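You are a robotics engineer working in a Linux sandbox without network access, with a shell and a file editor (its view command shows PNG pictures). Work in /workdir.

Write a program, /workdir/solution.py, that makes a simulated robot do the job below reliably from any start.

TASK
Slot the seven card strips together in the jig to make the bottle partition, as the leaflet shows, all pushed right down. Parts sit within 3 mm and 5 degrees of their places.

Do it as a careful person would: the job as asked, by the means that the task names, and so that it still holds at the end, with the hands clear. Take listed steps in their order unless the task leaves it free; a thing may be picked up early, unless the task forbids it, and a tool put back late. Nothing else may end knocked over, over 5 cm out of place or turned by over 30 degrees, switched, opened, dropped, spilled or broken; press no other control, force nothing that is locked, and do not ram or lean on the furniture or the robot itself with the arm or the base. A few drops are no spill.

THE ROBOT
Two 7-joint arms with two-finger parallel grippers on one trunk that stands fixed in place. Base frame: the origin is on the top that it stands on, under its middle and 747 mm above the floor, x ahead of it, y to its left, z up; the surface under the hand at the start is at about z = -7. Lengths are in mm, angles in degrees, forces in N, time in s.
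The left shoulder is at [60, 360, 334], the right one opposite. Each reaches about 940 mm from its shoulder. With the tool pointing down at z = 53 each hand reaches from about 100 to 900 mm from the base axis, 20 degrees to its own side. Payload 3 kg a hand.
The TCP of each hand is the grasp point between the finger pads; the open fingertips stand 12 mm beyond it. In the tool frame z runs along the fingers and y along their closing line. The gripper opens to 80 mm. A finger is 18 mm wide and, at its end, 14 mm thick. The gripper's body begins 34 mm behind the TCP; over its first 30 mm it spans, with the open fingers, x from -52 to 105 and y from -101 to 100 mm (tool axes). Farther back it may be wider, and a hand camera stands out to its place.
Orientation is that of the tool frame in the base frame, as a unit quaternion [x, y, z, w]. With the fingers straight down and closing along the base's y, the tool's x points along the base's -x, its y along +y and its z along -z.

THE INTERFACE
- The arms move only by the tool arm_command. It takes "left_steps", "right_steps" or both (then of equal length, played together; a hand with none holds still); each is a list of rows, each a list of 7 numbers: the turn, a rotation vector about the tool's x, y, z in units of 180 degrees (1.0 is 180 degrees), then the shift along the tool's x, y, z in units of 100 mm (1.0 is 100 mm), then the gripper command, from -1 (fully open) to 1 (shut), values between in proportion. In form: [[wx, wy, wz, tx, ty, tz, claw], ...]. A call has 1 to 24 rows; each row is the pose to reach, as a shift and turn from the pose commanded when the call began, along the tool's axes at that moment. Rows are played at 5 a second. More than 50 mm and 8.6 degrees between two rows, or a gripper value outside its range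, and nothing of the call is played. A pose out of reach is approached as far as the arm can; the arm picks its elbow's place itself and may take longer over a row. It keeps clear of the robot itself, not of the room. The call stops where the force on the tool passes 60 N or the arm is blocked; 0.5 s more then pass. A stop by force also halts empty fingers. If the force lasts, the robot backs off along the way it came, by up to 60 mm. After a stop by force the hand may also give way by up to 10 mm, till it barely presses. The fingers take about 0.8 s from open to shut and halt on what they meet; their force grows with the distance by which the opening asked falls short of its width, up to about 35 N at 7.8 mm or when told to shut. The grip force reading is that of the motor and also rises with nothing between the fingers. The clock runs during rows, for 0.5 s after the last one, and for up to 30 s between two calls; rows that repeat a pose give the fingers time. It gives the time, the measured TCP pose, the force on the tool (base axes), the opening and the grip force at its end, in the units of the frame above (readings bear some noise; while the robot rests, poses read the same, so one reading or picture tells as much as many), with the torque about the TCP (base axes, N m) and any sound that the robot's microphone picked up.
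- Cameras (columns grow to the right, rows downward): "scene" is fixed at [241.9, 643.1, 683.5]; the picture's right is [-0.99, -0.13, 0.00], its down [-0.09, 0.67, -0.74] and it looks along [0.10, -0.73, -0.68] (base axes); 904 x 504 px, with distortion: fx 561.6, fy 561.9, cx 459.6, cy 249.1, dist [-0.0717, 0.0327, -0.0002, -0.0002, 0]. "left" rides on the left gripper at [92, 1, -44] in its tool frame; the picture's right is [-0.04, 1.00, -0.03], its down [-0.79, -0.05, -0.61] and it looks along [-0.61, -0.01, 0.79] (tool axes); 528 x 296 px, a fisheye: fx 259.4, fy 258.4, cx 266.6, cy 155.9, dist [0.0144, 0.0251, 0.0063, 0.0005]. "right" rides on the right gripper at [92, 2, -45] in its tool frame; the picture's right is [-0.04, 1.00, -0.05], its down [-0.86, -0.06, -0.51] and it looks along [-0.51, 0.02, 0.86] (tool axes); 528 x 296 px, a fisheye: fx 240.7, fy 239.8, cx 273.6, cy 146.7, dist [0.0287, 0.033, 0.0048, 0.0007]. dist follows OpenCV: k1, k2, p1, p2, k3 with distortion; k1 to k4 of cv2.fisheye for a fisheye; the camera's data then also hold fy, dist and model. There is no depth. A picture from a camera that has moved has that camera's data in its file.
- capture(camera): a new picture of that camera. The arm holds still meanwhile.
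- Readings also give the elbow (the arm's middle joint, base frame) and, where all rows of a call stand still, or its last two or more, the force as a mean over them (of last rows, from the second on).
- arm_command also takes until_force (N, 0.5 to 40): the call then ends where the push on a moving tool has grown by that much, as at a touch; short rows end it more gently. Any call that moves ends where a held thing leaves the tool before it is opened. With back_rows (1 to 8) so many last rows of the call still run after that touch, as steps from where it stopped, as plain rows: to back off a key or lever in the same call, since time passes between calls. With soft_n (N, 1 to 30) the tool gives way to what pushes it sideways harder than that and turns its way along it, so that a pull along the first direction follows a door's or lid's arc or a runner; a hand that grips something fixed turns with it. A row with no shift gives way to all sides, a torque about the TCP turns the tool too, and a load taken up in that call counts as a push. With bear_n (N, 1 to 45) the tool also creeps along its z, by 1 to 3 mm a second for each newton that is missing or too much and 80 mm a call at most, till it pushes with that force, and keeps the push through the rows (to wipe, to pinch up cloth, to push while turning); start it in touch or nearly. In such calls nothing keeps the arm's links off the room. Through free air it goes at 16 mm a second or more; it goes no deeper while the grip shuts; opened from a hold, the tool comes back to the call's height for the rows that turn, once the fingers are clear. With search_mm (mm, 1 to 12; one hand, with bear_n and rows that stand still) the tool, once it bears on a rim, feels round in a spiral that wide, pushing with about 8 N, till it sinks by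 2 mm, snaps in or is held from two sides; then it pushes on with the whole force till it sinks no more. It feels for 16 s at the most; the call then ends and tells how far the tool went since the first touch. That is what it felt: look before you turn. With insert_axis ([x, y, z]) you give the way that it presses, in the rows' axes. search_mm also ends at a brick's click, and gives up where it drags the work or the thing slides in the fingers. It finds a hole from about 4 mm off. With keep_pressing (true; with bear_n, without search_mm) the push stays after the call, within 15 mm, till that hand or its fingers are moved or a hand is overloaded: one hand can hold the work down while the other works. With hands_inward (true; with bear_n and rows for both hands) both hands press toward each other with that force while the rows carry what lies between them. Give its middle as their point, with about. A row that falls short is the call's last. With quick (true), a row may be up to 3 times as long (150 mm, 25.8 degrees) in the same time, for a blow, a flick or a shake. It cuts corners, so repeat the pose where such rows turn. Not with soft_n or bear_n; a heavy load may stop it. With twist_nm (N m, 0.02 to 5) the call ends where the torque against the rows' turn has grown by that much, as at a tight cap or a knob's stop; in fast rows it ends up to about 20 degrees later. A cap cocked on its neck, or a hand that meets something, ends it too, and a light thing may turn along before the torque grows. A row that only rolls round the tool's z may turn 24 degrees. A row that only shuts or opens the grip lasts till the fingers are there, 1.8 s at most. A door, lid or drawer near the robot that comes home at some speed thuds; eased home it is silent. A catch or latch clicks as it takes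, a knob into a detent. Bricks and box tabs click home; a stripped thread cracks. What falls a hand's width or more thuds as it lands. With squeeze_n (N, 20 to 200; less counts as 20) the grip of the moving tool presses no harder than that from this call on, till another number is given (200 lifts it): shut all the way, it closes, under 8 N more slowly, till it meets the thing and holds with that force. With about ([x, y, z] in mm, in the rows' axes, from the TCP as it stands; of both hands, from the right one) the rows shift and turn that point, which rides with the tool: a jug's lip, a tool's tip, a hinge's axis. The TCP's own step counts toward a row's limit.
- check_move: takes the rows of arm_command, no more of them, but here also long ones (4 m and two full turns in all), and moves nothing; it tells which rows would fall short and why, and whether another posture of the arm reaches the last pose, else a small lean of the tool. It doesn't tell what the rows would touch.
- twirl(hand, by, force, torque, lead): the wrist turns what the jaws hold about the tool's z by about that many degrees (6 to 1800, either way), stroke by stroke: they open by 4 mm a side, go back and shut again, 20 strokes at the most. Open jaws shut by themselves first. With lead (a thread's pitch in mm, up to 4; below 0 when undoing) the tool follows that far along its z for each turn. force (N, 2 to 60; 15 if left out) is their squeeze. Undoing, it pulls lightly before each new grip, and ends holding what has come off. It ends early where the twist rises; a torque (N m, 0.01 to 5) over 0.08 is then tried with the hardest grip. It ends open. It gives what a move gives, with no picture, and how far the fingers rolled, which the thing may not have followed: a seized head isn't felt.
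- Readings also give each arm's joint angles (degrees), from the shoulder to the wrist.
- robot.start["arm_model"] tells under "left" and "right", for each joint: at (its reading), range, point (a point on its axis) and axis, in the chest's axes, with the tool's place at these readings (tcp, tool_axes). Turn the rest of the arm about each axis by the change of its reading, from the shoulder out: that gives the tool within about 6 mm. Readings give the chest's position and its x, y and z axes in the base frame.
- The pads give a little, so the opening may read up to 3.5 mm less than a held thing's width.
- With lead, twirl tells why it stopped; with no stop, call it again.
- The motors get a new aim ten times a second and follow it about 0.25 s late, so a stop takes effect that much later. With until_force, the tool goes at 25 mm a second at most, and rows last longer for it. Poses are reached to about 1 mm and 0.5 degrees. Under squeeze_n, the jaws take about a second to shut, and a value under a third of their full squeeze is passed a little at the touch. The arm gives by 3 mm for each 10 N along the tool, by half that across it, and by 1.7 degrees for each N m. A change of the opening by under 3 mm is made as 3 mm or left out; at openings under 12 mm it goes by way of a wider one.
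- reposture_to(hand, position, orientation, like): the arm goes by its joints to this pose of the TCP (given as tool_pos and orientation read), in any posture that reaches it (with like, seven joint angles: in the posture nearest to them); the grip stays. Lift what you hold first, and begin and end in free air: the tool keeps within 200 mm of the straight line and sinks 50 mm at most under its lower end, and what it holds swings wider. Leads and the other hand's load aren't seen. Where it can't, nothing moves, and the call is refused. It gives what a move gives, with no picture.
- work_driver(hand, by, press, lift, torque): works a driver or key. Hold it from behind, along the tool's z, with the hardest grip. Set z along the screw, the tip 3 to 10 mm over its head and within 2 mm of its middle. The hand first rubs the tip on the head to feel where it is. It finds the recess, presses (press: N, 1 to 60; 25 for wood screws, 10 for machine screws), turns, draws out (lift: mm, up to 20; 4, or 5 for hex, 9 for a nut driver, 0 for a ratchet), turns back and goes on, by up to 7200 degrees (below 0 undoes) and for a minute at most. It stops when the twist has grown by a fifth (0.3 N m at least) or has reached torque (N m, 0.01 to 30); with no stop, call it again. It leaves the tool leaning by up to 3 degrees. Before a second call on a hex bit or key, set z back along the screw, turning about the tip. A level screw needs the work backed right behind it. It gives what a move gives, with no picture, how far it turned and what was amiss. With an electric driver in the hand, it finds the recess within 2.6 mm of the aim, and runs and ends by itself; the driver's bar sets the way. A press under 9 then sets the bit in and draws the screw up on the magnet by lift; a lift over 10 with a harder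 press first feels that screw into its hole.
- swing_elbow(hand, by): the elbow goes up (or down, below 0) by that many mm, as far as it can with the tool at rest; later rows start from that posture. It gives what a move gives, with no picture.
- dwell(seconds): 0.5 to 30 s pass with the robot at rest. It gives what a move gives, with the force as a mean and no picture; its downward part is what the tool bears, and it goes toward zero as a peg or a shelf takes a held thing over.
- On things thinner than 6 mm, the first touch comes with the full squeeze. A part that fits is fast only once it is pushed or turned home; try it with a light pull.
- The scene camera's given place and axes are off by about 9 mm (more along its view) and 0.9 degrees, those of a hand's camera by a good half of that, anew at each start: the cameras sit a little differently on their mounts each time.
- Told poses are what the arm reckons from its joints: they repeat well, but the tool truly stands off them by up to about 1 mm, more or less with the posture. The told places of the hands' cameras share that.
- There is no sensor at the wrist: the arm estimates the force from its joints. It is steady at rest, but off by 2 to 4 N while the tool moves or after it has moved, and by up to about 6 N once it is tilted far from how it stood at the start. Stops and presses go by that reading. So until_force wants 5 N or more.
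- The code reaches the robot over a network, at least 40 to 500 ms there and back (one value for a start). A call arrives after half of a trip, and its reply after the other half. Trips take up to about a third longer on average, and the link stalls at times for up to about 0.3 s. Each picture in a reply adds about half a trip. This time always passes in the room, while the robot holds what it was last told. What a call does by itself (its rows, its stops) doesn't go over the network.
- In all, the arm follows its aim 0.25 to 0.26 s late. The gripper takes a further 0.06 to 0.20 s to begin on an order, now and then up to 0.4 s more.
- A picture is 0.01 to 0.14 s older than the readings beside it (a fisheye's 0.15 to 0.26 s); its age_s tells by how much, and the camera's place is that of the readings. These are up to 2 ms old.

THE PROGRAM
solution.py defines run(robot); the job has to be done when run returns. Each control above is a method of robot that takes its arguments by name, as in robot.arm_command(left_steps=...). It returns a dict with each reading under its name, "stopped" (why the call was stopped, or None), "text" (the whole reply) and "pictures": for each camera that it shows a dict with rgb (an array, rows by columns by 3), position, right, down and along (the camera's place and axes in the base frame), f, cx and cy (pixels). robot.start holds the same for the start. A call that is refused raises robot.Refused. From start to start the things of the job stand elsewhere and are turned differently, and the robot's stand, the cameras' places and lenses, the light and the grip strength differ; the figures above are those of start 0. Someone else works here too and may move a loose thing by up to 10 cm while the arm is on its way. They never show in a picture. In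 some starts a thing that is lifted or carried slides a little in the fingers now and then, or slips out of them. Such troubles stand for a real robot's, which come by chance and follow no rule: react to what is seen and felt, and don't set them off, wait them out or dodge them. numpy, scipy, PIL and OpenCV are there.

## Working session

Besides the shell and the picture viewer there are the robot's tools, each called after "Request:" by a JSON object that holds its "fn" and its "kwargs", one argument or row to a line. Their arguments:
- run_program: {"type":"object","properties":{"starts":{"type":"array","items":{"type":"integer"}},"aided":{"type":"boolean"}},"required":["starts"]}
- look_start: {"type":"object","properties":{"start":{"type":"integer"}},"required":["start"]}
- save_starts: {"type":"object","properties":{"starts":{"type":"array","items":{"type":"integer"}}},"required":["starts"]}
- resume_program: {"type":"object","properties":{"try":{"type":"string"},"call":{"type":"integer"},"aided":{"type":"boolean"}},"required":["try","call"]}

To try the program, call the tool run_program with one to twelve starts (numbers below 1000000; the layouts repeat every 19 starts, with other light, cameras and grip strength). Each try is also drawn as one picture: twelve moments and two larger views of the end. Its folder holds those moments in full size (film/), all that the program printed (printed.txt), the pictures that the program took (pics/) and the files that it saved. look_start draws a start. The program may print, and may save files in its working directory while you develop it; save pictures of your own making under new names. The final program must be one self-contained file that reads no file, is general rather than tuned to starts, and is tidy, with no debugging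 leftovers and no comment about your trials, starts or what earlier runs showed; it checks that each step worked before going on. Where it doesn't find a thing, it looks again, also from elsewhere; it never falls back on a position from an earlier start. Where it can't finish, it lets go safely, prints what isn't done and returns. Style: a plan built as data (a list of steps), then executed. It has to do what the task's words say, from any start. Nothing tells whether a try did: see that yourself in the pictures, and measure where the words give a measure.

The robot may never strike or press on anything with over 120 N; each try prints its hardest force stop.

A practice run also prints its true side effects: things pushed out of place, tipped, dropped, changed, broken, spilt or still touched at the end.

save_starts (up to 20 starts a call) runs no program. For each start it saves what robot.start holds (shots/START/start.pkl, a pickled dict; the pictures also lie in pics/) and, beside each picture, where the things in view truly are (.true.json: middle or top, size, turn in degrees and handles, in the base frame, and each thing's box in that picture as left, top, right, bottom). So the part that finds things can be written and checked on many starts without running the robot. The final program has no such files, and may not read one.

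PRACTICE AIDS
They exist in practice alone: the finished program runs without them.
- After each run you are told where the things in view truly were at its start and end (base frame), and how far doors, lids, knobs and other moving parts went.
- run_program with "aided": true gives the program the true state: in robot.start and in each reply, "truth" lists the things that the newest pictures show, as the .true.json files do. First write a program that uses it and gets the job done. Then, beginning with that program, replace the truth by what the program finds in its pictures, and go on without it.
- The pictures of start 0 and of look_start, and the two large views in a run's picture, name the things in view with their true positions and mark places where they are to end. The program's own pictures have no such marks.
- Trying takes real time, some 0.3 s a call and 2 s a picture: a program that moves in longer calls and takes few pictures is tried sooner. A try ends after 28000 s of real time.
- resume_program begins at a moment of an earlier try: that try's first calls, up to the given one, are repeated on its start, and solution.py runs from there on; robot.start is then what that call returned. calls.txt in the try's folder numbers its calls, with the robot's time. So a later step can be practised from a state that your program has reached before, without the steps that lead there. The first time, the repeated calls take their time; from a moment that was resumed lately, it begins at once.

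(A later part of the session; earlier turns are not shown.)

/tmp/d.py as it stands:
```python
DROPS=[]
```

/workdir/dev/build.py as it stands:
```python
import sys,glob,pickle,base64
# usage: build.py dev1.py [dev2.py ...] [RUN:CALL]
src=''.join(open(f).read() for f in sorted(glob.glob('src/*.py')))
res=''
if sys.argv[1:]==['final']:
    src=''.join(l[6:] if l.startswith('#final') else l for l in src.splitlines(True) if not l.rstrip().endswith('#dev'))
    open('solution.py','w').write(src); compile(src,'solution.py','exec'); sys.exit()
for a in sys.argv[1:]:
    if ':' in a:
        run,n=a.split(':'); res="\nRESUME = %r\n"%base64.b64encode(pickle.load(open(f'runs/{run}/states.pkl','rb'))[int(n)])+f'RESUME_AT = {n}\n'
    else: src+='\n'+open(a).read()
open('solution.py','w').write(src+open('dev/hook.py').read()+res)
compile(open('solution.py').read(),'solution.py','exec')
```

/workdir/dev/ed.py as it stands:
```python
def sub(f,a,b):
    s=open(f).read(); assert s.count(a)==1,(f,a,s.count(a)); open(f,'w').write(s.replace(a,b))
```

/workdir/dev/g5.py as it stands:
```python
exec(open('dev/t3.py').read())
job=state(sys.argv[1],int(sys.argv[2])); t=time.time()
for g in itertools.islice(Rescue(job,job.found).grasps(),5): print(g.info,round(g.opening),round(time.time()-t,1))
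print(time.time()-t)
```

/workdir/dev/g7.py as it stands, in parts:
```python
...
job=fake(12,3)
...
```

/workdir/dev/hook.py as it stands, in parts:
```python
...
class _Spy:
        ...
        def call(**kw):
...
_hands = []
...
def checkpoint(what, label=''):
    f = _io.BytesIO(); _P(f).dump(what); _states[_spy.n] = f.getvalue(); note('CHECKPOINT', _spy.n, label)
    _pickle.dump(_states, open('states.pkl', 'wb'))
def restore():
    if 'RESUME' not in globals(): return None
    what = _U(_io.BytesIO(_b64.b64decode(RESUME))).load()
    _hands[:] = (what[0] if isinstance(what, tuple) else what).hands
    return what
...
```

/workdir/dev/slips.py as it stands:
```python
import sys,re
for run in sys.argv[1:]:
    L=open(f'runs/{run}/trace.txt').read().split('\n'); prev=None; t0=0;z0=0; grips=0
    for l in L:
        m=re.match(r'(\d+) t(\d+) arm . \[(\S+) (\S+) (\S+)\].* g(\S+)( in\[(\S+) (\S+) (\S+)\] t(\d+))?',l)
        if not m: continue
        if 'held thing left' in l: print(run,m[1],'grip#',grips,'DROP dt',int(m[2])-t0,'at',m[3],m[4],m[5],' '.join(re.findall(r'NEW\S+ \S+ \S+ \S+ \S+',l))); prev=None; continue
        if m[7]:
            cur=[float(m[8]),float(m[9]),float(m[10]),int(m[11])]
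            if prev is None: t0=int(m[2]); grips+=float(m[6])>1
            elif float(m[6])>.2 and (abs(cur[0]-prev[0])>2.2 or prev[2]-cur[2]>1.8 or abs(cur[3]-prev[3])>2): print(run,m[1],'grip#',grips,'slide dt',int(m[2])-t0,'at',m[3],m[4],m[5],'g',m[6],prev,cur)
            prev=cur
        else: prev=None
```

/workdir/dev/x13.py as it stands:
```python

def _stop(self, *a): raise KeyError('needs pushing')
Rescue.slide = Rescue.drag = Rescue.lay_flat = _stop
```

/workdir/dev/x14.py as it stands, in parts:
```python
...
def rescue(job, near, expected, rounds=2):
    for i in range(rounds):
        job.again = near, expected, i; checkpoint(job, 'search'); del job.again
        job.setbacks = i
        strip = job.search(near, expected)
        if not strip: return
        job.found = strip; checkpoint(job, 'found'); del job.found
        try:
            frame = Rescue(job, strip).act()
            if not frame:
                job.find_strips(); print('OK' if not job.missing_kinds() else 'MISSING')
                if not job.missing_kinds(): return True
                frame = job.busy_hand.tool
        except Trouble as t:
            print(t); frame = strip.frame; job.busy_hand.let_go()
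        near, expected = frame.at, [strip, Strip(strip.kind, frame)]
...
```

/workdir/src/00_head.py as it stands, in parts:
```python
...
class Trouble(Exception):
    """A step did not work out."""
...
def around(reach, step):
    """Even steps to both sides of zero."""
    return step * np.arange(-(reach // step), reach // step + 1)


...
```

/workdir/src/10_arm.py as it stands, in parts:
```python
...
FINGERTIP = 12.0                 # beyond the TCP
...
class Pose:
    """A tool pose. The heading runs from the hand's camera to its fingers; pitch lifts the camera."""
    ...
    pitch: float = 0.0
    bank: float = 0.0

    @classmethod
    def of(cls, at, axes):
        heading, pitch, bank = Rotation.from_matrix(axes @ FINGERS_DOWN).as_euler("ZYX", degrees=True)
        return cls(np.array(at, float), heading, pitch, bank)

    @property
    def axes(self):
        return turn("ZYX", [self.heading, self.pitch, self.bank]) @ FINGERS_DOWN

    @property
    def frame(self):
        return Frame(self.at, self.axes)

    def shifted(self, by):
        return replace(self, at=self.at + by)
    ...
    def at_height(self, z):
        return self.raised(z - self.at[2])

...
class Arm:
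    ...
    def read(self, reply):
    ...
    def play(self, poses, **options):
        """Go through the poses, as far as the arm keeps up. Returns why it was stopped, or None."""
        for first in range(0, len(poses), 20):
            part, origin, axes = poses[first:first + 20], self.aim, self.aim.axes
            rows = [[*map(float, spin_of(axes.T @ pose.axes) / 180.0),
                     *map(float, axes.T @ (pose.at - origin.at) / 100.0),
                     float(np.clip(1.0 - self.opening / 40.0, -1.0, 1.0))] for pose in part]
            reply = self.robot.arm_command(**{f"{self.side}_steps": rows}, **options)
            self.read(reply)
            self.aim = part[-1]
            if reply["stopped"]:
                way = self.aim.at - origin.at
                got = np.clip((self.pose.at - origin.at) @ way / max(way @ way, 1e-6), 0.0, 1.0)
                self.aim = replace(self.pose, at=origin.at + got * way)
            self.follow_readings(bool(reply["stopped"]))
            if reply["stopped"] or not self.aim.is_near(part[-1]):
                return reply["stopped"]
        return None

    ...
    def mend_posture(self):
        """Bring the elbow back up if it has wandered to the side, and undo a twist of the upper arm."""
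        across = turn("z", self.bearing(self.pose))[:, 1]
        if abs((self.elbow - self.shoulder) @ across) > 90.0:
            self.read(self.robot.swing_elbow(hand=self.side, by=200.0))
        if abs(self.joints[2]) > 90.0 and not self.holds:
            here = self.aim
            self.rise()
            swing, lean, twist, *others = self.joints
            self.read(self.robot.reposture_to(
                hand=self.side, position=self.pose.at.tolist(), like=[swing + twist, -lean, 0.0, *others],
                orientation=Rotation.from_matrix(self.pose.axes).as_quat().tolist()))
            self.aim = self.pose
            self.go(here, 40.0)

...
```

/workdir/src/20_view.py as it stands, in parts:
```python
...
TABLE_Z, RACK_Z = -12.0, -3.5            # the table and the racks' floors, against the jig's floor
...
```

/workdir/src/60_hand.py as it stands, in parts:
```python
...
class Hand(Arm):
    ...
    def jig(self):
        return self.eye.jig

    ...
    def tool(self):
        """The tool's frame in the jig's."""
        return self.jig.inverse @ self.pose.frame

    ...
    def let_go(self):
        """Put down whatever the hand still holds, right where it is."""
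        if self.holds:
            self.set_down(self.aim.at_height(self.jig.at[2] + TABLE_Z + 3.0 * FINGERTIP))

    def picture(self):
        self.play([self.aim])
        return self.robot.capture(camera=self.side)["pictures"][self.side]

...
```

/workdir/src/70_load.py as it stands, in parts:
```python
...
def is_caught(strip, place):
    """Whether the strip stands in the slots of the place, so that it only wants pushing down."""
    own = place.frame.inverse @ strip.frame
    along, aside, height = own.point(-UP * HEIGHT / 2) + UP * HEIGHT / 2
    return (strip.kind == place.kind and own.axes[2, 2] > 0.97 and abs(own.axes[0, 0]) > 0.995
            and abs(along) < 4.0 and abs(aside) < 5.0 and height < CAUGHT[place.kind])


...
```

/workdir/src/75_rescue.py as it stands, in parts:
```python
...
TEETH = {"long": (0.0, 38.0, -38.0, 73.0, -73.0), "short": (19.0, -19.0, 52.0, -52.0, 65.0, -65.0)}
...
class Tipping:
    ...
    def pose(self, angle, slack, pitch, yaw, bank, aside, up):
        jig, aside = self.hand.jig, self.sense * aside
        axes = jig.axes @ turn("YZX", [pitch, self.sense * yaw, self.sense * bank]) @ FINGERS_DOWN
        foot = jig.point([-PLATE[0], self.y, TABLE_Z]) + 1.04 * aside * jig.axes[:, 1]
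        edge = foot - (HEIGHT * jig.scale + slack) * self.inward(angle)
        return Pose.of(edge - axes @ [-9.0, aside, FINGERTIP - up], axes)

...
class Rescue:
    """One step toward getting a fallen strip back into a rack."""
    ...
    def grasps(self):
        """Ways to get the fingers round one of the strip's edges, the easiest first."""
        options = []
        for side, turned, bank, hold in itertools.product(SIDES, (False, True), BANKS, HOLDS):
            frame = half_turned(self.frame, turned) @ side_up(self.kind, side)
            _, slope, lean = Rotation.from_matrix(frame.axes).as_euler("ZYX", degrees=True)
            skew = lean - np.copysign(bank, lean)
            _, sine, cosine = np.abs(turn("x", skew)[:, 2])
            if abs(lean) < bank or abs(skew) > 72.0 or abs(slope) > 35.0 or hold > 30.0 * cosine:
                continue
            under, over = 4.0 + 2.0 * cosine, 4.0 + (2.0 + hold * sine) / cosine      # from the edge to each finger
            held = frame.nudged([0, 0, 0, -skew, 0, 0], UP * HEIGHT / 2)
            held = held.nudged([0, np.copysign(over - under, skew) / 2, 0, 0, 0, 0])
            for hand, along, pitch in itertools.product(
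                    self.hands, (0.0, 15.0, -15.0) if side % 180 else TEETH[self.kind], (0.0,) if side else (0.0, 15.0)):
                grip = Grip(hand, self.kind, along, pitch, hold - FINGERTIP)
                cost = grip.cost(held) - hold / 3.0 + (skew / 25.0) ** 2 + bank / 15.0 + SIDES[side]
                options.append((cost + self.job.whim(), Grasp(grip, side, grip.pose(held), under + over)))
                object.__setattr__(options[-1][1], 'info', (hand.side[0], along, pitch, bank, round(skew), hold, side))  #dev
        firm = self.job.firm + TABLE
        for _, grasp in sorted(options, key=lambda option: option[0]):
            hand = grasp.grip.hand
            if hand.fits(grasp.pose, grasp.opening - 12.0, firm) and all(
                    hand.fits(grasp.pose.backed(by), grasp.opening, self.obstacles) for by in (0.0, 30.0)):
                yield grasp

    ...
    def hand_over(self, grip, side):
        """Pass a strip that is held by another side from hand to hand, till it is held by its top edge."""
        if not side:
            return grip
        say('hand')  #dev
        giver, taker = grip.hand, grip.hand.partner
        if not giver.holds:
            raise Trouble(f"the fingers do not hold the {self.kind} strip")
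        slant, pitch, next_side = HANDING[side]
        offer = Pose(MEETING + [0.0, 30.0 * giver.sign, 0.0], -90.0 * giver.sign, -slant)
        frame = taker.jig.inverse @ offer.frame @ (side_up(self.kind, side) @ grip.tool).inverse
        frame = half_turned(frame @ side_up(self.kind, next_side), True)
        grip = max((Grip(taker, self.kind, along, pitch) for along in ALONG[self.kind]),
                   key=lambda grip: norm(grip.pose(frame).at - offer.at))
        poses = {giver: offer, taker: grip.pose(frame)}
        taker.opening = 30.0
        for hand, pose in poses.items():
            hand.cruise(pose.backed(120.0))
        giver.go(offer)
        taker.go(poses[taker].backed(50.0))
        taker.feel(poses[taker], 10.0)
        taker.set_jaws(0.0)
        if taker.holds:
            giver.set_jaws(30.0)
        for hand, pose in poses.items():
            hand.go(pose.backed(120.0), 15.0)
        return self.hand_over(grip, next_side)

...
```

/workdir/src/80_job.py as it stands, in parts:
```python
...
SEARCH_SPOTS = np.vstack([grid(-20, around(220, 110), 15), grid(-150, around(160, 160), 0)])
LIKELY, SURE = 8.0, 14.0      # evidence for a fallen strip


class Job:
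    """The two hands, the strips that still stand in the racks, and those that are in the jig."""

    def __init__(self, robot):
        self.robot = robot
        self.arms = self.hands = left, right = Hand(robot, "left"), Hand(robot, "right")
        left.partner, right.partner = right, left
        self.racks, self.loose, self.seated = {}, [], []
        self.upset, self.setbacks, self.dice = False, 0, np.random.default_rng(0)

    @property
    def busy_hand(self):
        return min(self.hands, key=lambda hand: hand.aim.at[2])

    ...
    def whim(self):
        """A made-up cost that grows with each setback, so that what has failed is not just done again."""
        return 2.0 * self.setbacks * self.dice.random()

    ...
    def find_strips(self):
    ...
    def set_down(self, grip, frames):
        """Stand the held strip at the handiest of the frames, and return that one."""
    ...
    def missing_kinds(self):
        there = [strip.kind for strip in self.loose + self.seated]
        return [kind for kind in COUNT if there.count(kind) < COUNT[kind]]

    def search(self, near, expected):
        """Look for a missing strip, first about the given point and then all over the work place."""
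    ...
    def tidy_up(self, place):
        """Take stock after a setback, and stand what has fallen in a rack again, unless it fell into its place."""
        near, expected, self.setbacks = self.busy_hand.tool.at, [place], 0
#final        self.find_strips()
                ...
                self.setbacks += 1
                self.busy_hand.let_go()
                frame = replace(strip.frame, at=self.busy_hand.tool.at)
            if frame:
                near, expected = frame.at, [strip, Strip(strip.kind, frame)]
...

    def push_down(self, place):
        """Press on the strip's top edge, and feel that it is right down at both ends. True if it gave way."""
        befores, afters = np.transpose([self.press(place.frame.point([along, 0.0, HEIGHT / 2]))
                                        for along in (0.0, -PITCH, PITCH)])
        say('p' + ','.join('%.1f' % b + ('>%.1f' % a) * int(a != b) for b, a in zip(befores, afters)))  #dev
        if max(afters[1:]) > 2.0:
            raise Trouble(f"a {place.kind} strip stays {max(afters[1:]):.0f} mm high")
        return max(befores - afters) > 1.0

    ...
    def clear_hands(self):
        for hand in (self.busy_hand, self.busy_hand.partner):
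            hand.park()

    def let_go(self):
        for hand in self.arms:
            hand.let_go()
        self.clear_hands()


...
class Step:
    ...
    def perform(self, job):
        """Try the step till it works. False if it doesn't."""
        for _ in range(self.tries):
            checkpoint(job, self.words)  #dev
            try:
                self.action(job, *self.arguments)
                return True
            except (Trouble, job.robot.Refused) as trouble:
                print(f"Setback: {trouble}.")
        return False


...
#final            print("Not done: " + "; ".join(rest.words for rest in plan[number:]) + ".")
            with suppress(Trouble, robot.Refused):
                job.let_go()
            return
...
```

```bash
cd /workdir; for r in 058_start50 058_start52; do echo $r; grep -E 'CHECKPOINT.*search|# <' runs/$r/trace.txt | head -16 | cut -c5-50 | tr '\n' ' '; echo; done; python3 dev/slips.py $(cd runs; ls -d 05[0-9]* | tr '\n' ' ') 2>/dev/null | grep DROP | cut -c1-140 | head -40
```

```text
058_start50
 CHECKPOINT 114 search  <38,0,28 t0 y-90 w18>  CHECKPOINT 142 search  CHECKPOINT 171 search  CHECKPOINT 230 search  <-43,58,19 t92 y-105 w31>  CHECKPOINT 256 search  CHECKPOINT 273 search  <-114,64,-10 t89 y-87 w43>  CHECKPOINT 285 search  <-114,64,-11 t90 y-87 w43>  CHECKPOINT 297 search  <-114,64,-11 t91 y-87 w30>  <-114,64,-11 t89 y-87 w40>  CHECKPOINT 321 search  <-114,64,-11 t90 y-87 w43> 
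058_start52
 CHECKPOINT 106 search  <2,26,15 t92 y-76 w38?>  CHECKPOINT 129 search  <-69,22,1 t90 y-70 w30?>  <-69,22,1 t90 y-70 w32?>  CHECKPOINT 161 search  <-80,22,1 t102 y-72 w35?>  <-80,23,1 t102 y-72 w36?>  CHECKPOINT 193 search  <-86,22,0 t101 y-72 w38?>  CHECKPOINT 212 search  <-94,22,-1 t100 y-73 w39?>  CHECKPOINT 231 search  <-98,22,-1 t99 y-74 w36?>  CHECKPOINT 250 search  <-105,21,-2 t99 y-75 w36?> 
```

```bash
cd /workdir && python3 dev/build.py dev/x13.py dev/x14.py /tmp/d.py 058_start50:230
```

```text
(no output)
```

Request:
{"fn": "resume_program", "kwargs": {
  "try": "058_start50",
  "call": 230,
  "aided": true
}}

```text
start 50: the program ran to its end; ended at 504 s after 61 calls; force stops 0; side effects: part long was dropped, not set down; picture: runs/072_start50/film.png
truly, at the start (base frame, mm): long strip middle [306.0, 235.0, 36.0], turned 0.0 degrees; long strip middle [306.0, 201.0, 36.0], turned 0.0 degrees; long strip middle [306.0, 168.0, 36.0], turned 0.0 degrees; short strip middle [308.0, -153.0, 36.0], turned 0.0 degrees; short strip middle [308.0, -187.0, 36.0], turned 0.0 degrees; short strip middle [309.0, -221.0, 36.0], turned 0.0 degrees; short strip middle [309.0, -254.0, 36.0], turned 0.0 degrees; spine cloth roll middle [534.0, 246.0, 13.0], turned 135.0 degrees; leaflet middle [563.0, -58.0, 138.0], turned -85.0 degrees; green swatch middle [388.0, 343.0, 19.0], turned -90.0 degrees; spine cloth roll middle [392.0, -306.0, 13.0], turned -123.0 degrees; cut board pile middle [543.0, -409.0, 19.0], turned 39.0 degrees; leaflet middle [582.0, 583.0, 138.0], turned -90.0 degrees; blue swatch middle [365.0, 417.0, 19.0], turned -95.0 degrees; orange swatch middle [398.0, 495.0, 19.0], turned -90.0 degrees
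truly, at the end (base frame, mm): long strip middle [304.0, 168.0, 36.0], turned 0.0 degrees; long strip middle [308.0, 1.0, 40.0], turned 90.0 degrees; long strip middle [345.0, 2.0, 40.0], turned 90.0 degrees; short strip middle [308.0, -153.0, 36.0], turned 0.0 degrees; short strip middle [308.0, -187.0, 36.0], turned 0.0 degrees; short strip middle [309.0, -221.0, 36.0], turned 0.0 degrees; short strip middle [309.0, -254.0, 36.0], turned 0.0 degrees; spine cloth roll middle [392.0, -306.0, 13.0], turned -123.0 degrees; cut board pile middle [543.0, -409.0, 19.0], turned 39.0 degrees; leaflet middle [563.0, -58.0, 138.0], turned -85.0 degrees; orange swatch middle [398.0, 495.0, 19.0], turned -90.0 degrees; red swatch middle [261.0, 494.0, 19.0], turned -89.0 degrees; leaflet middle [582.0, 583.0, 138.0], turned -90.0 degrees; title cover middle [204.0, 668.0, 19.0], turned -90.0 degrees; blue swatch middle [365.0, 417.0, 19.0], turned -95.0 degrees; cream swatch middle [212.0, 418.0, 19.0], turned -90.0 degrees
<-43,58,19 t92 y-105 w31> liftr,15,0,28,-51,15,270 g16 g0.8 hand OK

END l-2,167,24/0 l1,0,28/3 l38,0,28/0 s0,-154,24/0 s0,-188,24/0 s1,-222,24/0 s1,-255,24/0
real 148 cpu 14
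```

```bash
cd /workdir && grep -c 'test drop' runs/058_start50/trace.txt; grep -v capture runs/072_start50/trace.txt | cut -c1-170 | sed -n '13,20p;34,43p'; python3 dev/build.py dev/x13.py dev/x14.py /tmp/d.py 058_start52:106
```

```text
3
245 t400 arm r [43.7 46.8 133.0] h70.0 p32.0 b-0.1 F[0.1 -1.9 -0.3] g80.0   
   # <-43,58,19 t92 y-105 w31>
   # CHECKPOINT 246 found
247 t415 arm r [-3.1 139.6 121.3] h-15.3 p2.4 b-28.2 F[1.0 0.8 2.6] g31.2   
248 t419 arm r [-3.3 139.5 63.9] h-15.3 p2.9 b-28.1 F[0.2 -1.2 0.1] g31.2 until=8.0  
249 t422 arm r [-8.5 125.9 37.2] h-15.3 p2.9 b-28.1 F[2.4 -0.0 -0.7] g31.2 until=6.0  
250 t423 arm r [-7.6 126.3 40.2] h-15.1 p2.5 b-29.5 F[2.8 0.8 5.9] g16.0   
251 t427 arm r [-8.0 125.0 138.4] h-15.2 p2.5 b-29.2 F[-0.2 -1.8 2.2] g2.0 NEWl[-39.6 79.7 70.2] y70 t93   
265 t463 arm l [-38.2 165.7 338.0] h0.0 p-0.1 b0.1 F[-1.2 -0.1 -1.2] g2.0 in[35.1 -0.2 -18.7] t0   
266 t465 arm l [-38.4 165.8 145.3] h0.5 p-0.1 b0.1 F[-1.3 -0.6 -2.1] g2.0 in[35.3 0.4 -19.0] t0   
267 t466 swi l [-38.3 165.7 145.4] h0.5 p-0.1 b0.1 F[-1.4 -0.6 -2.1] g2.0 in[35.2 0.5 -19.1] t0 hand=left by=200.0  
268 t467 arm l [-38.3 165.8 145.4] h0.5 p-0.1 b0.1 F[-1.3 -0.5 -2.1] g2.0 in[35.2 0.4 -19.1] t0   
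269 t472 arm l [-37.1 165.8 65.3] h0.0 p-0.0 b0.1 F[-1.5 -1.0 -1.5] g2.0 in[35.0 -0.3 -19.0] t0 until=8.0  
270 t472 arm l [-37.5 166.2 61.7] h0.0 p-0.1 b0.1 F[-0.8 -0.5 -0.2] g2.0 in[35.4 0.3 -19.4] t0 until=8.0  
271 t476 arm l [-37.5 165.4 43.0] h0.0 p-0.1 b0.1 F[-1.2 1.3 1.7] g2.0 in[35.4 0.1 -18.7] t0 until=8.0 STOP  the force on the tool changed by as muc 
272 t478 arm l [-37.4 165.9 43.0] h0.0 p0.2 b-0.2 F[-1.6 -0.7 4.4] g2.0 in[35.3 -0.4 -18.7] t0   
273 t478 arm l [-37.5 166.1 42.9] h0.0 p0.2 b-0.3 F[-2.2 0.6 5.2] g2.0 in[35.4 0.4 -18.6] t0 until=8.0 STOP  the force on the tool changed by as muc 
274 t480 arm l [-37.4 166.2 42.9] h0.0 p0.2 b-0.2 F[-1.5 -1.1 -1.4] g14.0 NEWl[-2.1 166.5 24.3] y0 t0   
```

Request:
{"fn": "resume_program", "kwargs": {
  "try": "058_start52",
  "call": 106,
  "aided": true
}}

```text
start 52: the program ran to its end; ended at 339 s after 63 calls; force stops 0; side effects: none; picture: runs/073_start52/film.png
truly, at the start (base frame, mm): 
truly, at the end (base frame, mm): 
<2,26,15 t92 y-76 w38?> liftl,-38,0,28,65,8,0 the fingers did not get round the fallen long strip
<-28,24,15 t93 y-71 w39?> liftl,-73,0,34,59,15,0 g18 g1.5 OK
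real 144 cpu 25
```

```bash
cd /workdir && python3 - <<'E'
exec(open('dev/ed.py').read())
f='src/75_rescue.py'
sub(f,'''            for hand, along, pitch in itertools.product(
                    self.hands, (0.0, 15.0, -15.0) if side % 180 else TEETH[self.kind], (0.0,) if side else (0.0, 15.0)):
''','''            spots = (around(15.0, 15.0), around(30.0, 15.0)) if side % 180 else (TEETH[self.kind], (0.0, 15.0))
            for hand, along, pitch in itertools.product(self.hands, *spots):
''')
sub(f,'-90.0 * giver.sign, -slant)','-90.0 * giver.sign, grip.pitch - slant)')
E
python3 dev/g5.py 068_start126 196; python3 dev/g5.py 065_start126 254
```

```text
('l', np.float64(0.0), np.float64(-15.0), 34.0, 56, 15.0, 270) 35 3.0
('l', np.float64(-15.0), np.float64(0.0), 34.0, 56, 12.0, 270) 31 3.1
('l', np.float64(0.0), np.float64(-15.0), 34.0, 56, 12.0, 270) 31 3.1
('l', np.float64(15.0), np.float64(-15.0), 34.0, 56, 12.0, 270) 31 3.2
('l', np.float64(-15.0), np.float64(0.0), 34.0, 56, 10.0, 270) 28 3.2
3.189708709716797
('r', np.float64(0.0), np.float64(0.0), 28.0, -62, 10.0, 90) 32 3.1
('r', np.float64(-15.0), np.float64(0.0), 28.0, -62, 10.0, 90) 32 3.1
('r', np.float64(-15.0), np.float64(0.0), 28.0, -62, 8.0, 90) 29 3.2
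('r', np.float64(0.0), np.float64(0.0), 28.0, -62, 8.0, 90) 29 3.2
('r', np.float64(15.0), np.float64(0.0), 28.0, -62, 12.0, 90) 36 3.2
3.251711368560791
```

```bash
cd /workdir && cat dev/x9.py; grep CHECKPOINT runs/061_start128/trace.txt | grep slot | cut -c17-60 | tr '\n' ';'; grep -h -B1 'held thing left' runs/06[012]*/trace.txt | grep -v '^--' | awk '{print $1,$5,$6,$7,$8}' | paste - - | head -40; python3 - <<'E'
exec(open('dev/ed.py').read())
f='src/80_job.py'
s=open(f).read()
a=s.index('        near, expected, self.setbacks = self.busy_hand.tool.at, [place], 0'); b=s.index('    def push_down(')
s=s[:a]+'''        near, expected = self.busy_hand.tool.at, [place]
        while self.rescues < PATIENCE:
#final            self.find_strips()
            if 'again' in vars(self): near, expected, _ = vars(self).pop('again')  #dev
            else: self.find_strips()  #dev
            self.again = near, expected, 0; checkpoint(self, 'search'); del self.again  #dev
            strip = self.missing_kinds() and self.search(near, expected)
            if not strip:
                return
            self.rescues += 1
            if place not in self.seated and is_caught(strip, place):
                self.seated.append(place)
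                self.push_down(place)
            else:
                self.found = strip; checkpoint(self, 'found'); del self.found  #dev
                attempt(Rescue(self, strip).act)
            near, expected = strip.frame.at, [strip]

'''+s[b:]
open(f,'w').write(s)
sub(f,'self.upset, self.setbacks, self.dice','self.upset, self.rescues, self.dice')
sub(f,'''grows with each setback, so that what has failed is not just done again."""
        return 2.0 * self.setbacks * self.dice.random()''','''grows with each rescue, so that what has failed is not just done again."""
        return min(self.rescues - 1.0, 6.0) * self.dice.random()''')
sub(f,'''# evidence for a fallen strip
''','''# evidence for a fallen strip
PATIENCE = 30                 # tries at picking up fallen strips, in all


def attempt(action, *arguments):
    """Do something that may not work out. False if it doesn't."""
    try:
        action(*arguments)
    except Trouble as trouble:
        print(f"Setback: {trouble}.")
        return False
    return True
''')
sub(f,'''        for _ in range(self.tries):
            checkpoint(job, self.words)  #dev
            try:
                self.action(job, *self.arguments)
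                return True
            except (Trouble, job.robot.Refused) as trouble:
                print(f"Setback: {trouble}.")
        return False
''','''        return any(checkpoint(job, self.words) or attempt(self.action, job, *self.arguments) for _ in range(self.tries))  #dev
#final        return any(attempt(self.action, job, *self.arguments) for _ in range(self.tries))
''')
sub(f,'with suppress(Trouble, robot.Refused):\n                job.let_go()','attempt(job.let_go)')
f='src/10_arm.py'
sub(f,'''    @property
    def holds(self):''','''    def call(self, control, **arguments):
        try:
            return control(**arguments)
        except self.robot.Refused as refusal:
            raise Trouble(f"the {self.side} arm refused a call: {refusal}") from refusal

    @property
    def holds(self):''')
sub(f,'self.robot.arm_command(**{','self.call(self.robot.arm_command, **{')
sub(f,'self.robot.swing_elbow(hand','self.call(self.robot.swing_elbow, hand')
sub(f,'''self.read(self.robot.reposture_to(
                hand=self.side, position=self.pose.at.tolist(), like=[swing + twist, -lean, 0.0, *others],
                orientation=Rotation.from_matrix(self.pose.axes).as_quat().tolist()))''','''self.read(self.call(self.robot.reposture_to, hand=self.side, position=self.pose.at.tolist(),
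                                orientation=Rotation.from_matrix(self.pose.axes).as_quat().tolist(),
                                like=[swing + twist, -lean, 0.0, *others]))''')
sub('src/60_hand.py','self.robot.capture(camera','self.call(self.robot.capture, camera')
sub('src/75_rescue.py',"(hand.side[0], along, pitch, bank,","(hand.side[0], float(along), float(pitch), bank,")
sub('dev/hook.py',"    _hands[:] = ","    if not hasattr(what, 'rescues'): what.rescues = 0\n    _hands[:] = ")
sub('dev/x14.py','job.setbacks = i','job.rescues = 1+2*i')
E
```

```text
def before(job, step):
    if not hasattr(job, 'drops'):
        rng = np.random.default_rng(int(abs(job.robot.start['pictures']['scene']['position'][0])*1000))
        n = rng.integers(0, 7); job.drops = {int(k): int(rng.integers(13, 32)) for k in (n, min(n+1, 6), max(n-1, 0))}
    job.robot.drop_in = None
    if step.action is Job.slot_in:
        i = len(job.seated)
        if not job.drops and not job.upset: return True
        if i in job.drops: job.robot.drop_in = job.drops.pop(i); print(f'\nDROP{i}', end=' ')
79 slot in the far long strip;105 slot in the middle long strip;133 slot in the near long strip;140 slot in the near long strip;168 slot in the near long strip;213 slot in the near long strip;258 slot in the near long strip;311 slot in the inner left short strip;325 slot in the inner left short strip;381 slot in the inner right short strip;433 slot in the outer left short strip;475 slot in the outer right short strip;280 [18.1 -221.5 131.0] h0.3	281 [18.0 -82.0 132.3] h0.1
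125 [-0.5 -189.2 134.1] h-0.1	126 [-0.9 -188.7 68.6] h-0.1
98 [37.8 0.0 72.9] h89.9	99 [39.9 -1.3 69.8] h89.9
302 [18.7 233.7 59.9] h-0.2	303 [18.6 233.2 106.1] h-0.2
329 [19.2 -221.7 60.3] h-0.2	330 [19.8 -221.8 129.9] h-0.2
58 [-0.4 233.6 61.9] h-0.2	59 [-1.0 234.0 131.7] h-0.1
103 [4.0 230.1 129.6] h0.7	104 [12.6 183.7 130.6] h-17.5
783 [-0.3 166.5 61.0] h-0.2	784 [-0.1 167.3 131.1] h-0.1
```

```bash
cd /workdir && python3 - <<'E'
exec(open('dev/ed.py').read())
f='src/80_job.py'
sub(f,'''        while self.rescues < PATIENCE:
''','''        while self.rescues < PATIENCE:
            self.let_go()
''')
sub(f,'''            hand.let_go()
        self.clear_hands()
''','''            hand.let_go()
''')
sub(f,'attempt(job.let_go)\n','attempt(job.let_go)\n            attempt(job.clear_hands)\n')
sub('src/60_hand.py','self.set_down(self.aim.at_height(self.jig.at[2] + TABLE_Z + 3.0 * FINGERTIP))','self.set_down(Pose(self.aim.at, self.aim.heading).at_height(self.jig.at[2] + TABLE_Z + 3.0 * FINGERTIP))')
E
echo "LIMIT=3000" > /tmp/l.py; python3 dev/build.py dev/x13.py dev/x14.py /tmp/d.py 068_start126:196
```

```text
(no output)
```

Request:
{"fn": "resume_program", "kwargs": {
  "try": "068_start126",
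  "call": 196,
  "aided": true
}}

```text
start 126: the program ran to its end; ended at 439 s after 30 calls; force stops 0; side effects: the hand isn't clear of part short; picture: runs/074_start126/film.png
truly, at the start (base frame, mm): long strip middle [306.0, 235.0, 36.0], turned 0.0 degrees; long strip middle [306.0, 202.0, 36.0], turned 0.0 degrees; long strip middle [306.0, 168.0, 36.0], turned 0.0 degrees; short strip middle [308.0, -153.0, 36.0], turned 0.0 degrees; short strip middle [308.0, -186.0, 36.0], turned 0.0 degrees; short strip middle [309.0, -220.0, 36.0], turned 0.0 degrees; short strip middle [309.0, -254.0, 36.0], turned 0.0 degrees; spine cloth roll middle [534.0, 247.0, 13.0], turned 135.0 degrees; leaflet middle [563.0, -58.0, 138.0], turned -85.0 degrees; cut board pile middle [543.0, -409.0, 19.0], turned 39.0 degrees; green swatch middle [388.0, 343.0, 19.0], turned -90.0 degrees; spine cloth roll middle [392.0, -306.0, 13.0], turned -123.0 degrees; blue swatch middle [365.0, 417.0, 19.0], turned -95.0 degrees; orange swatch middle [398.0, 495.0, 19.0], turned -90.0 degrees; leaflet middle [582.0, 583.0, 138.0], turned -90.0 degrees; purple swatch middle [247.0, 343.0, 19.0], turned -95.0 degrees
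truly, at the end (base frame, mm): long strip middle [269.0, 1.0, 40.0], turned 90.0 degrees; long strip middle [307.0, 1.0, 40.0], turned 90.0 degrees; long strip middle [345.0, 2.0, 40.0], turned 90.0 degrees; short strip middle [308.0, -153.0, 36.0], turned 0.0 degrees; short strip middle [308.0, -186.0, 36.0], turned 0.0 degrees; short strip middle [309.0, -220.0, 36.0], turned 0.0 degrees; short strip middle [309.0, -254.0, 36.0], turned 0.0 degrees; spine cloth roll middle [392.0, -306.0, 13.0], turned -123.0 degrees; leaflet middle [563.0, -58.0, 138.0], turned -85.0 degrees; cut board pile middle [543.0, -409.0, 19.0], turned 39.0 degrees; orange swatch middle [398.0, 495.0, 19.0], turned -90.0 degrees; red swatch middle [261.0, 495.0, 19.0], turned -89.0 degrees; leaflet middle [582.0, 583.0, 138.0], turned -90.0 degrees; title cover middle [204.0, 668.0, 19.0], turned -90.0 degrees; blue swatch middle [365.0, 417.0, 19.0], turned -95.0 degrees; cream swatch middle [212.0, 418.0, 19.0], turned -90.0 degrees
liftl,0,-15,34,56,15,270 g22 g1.5 hand None

END l-38,0,29/0 l0,0,29/0 l38,1,29/0 s0,-154,25/0 s0,-187,25/0 s1,-221,25/0 s1,-255,25/0
real 107 cpu 3
```

```bash
cd /workdir && rm -rf old/src_v3 && cp -r src old/src_v3 && python3 dev/build.py dev/x13.py /tmp/l.py
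```

```text
(no output)
```

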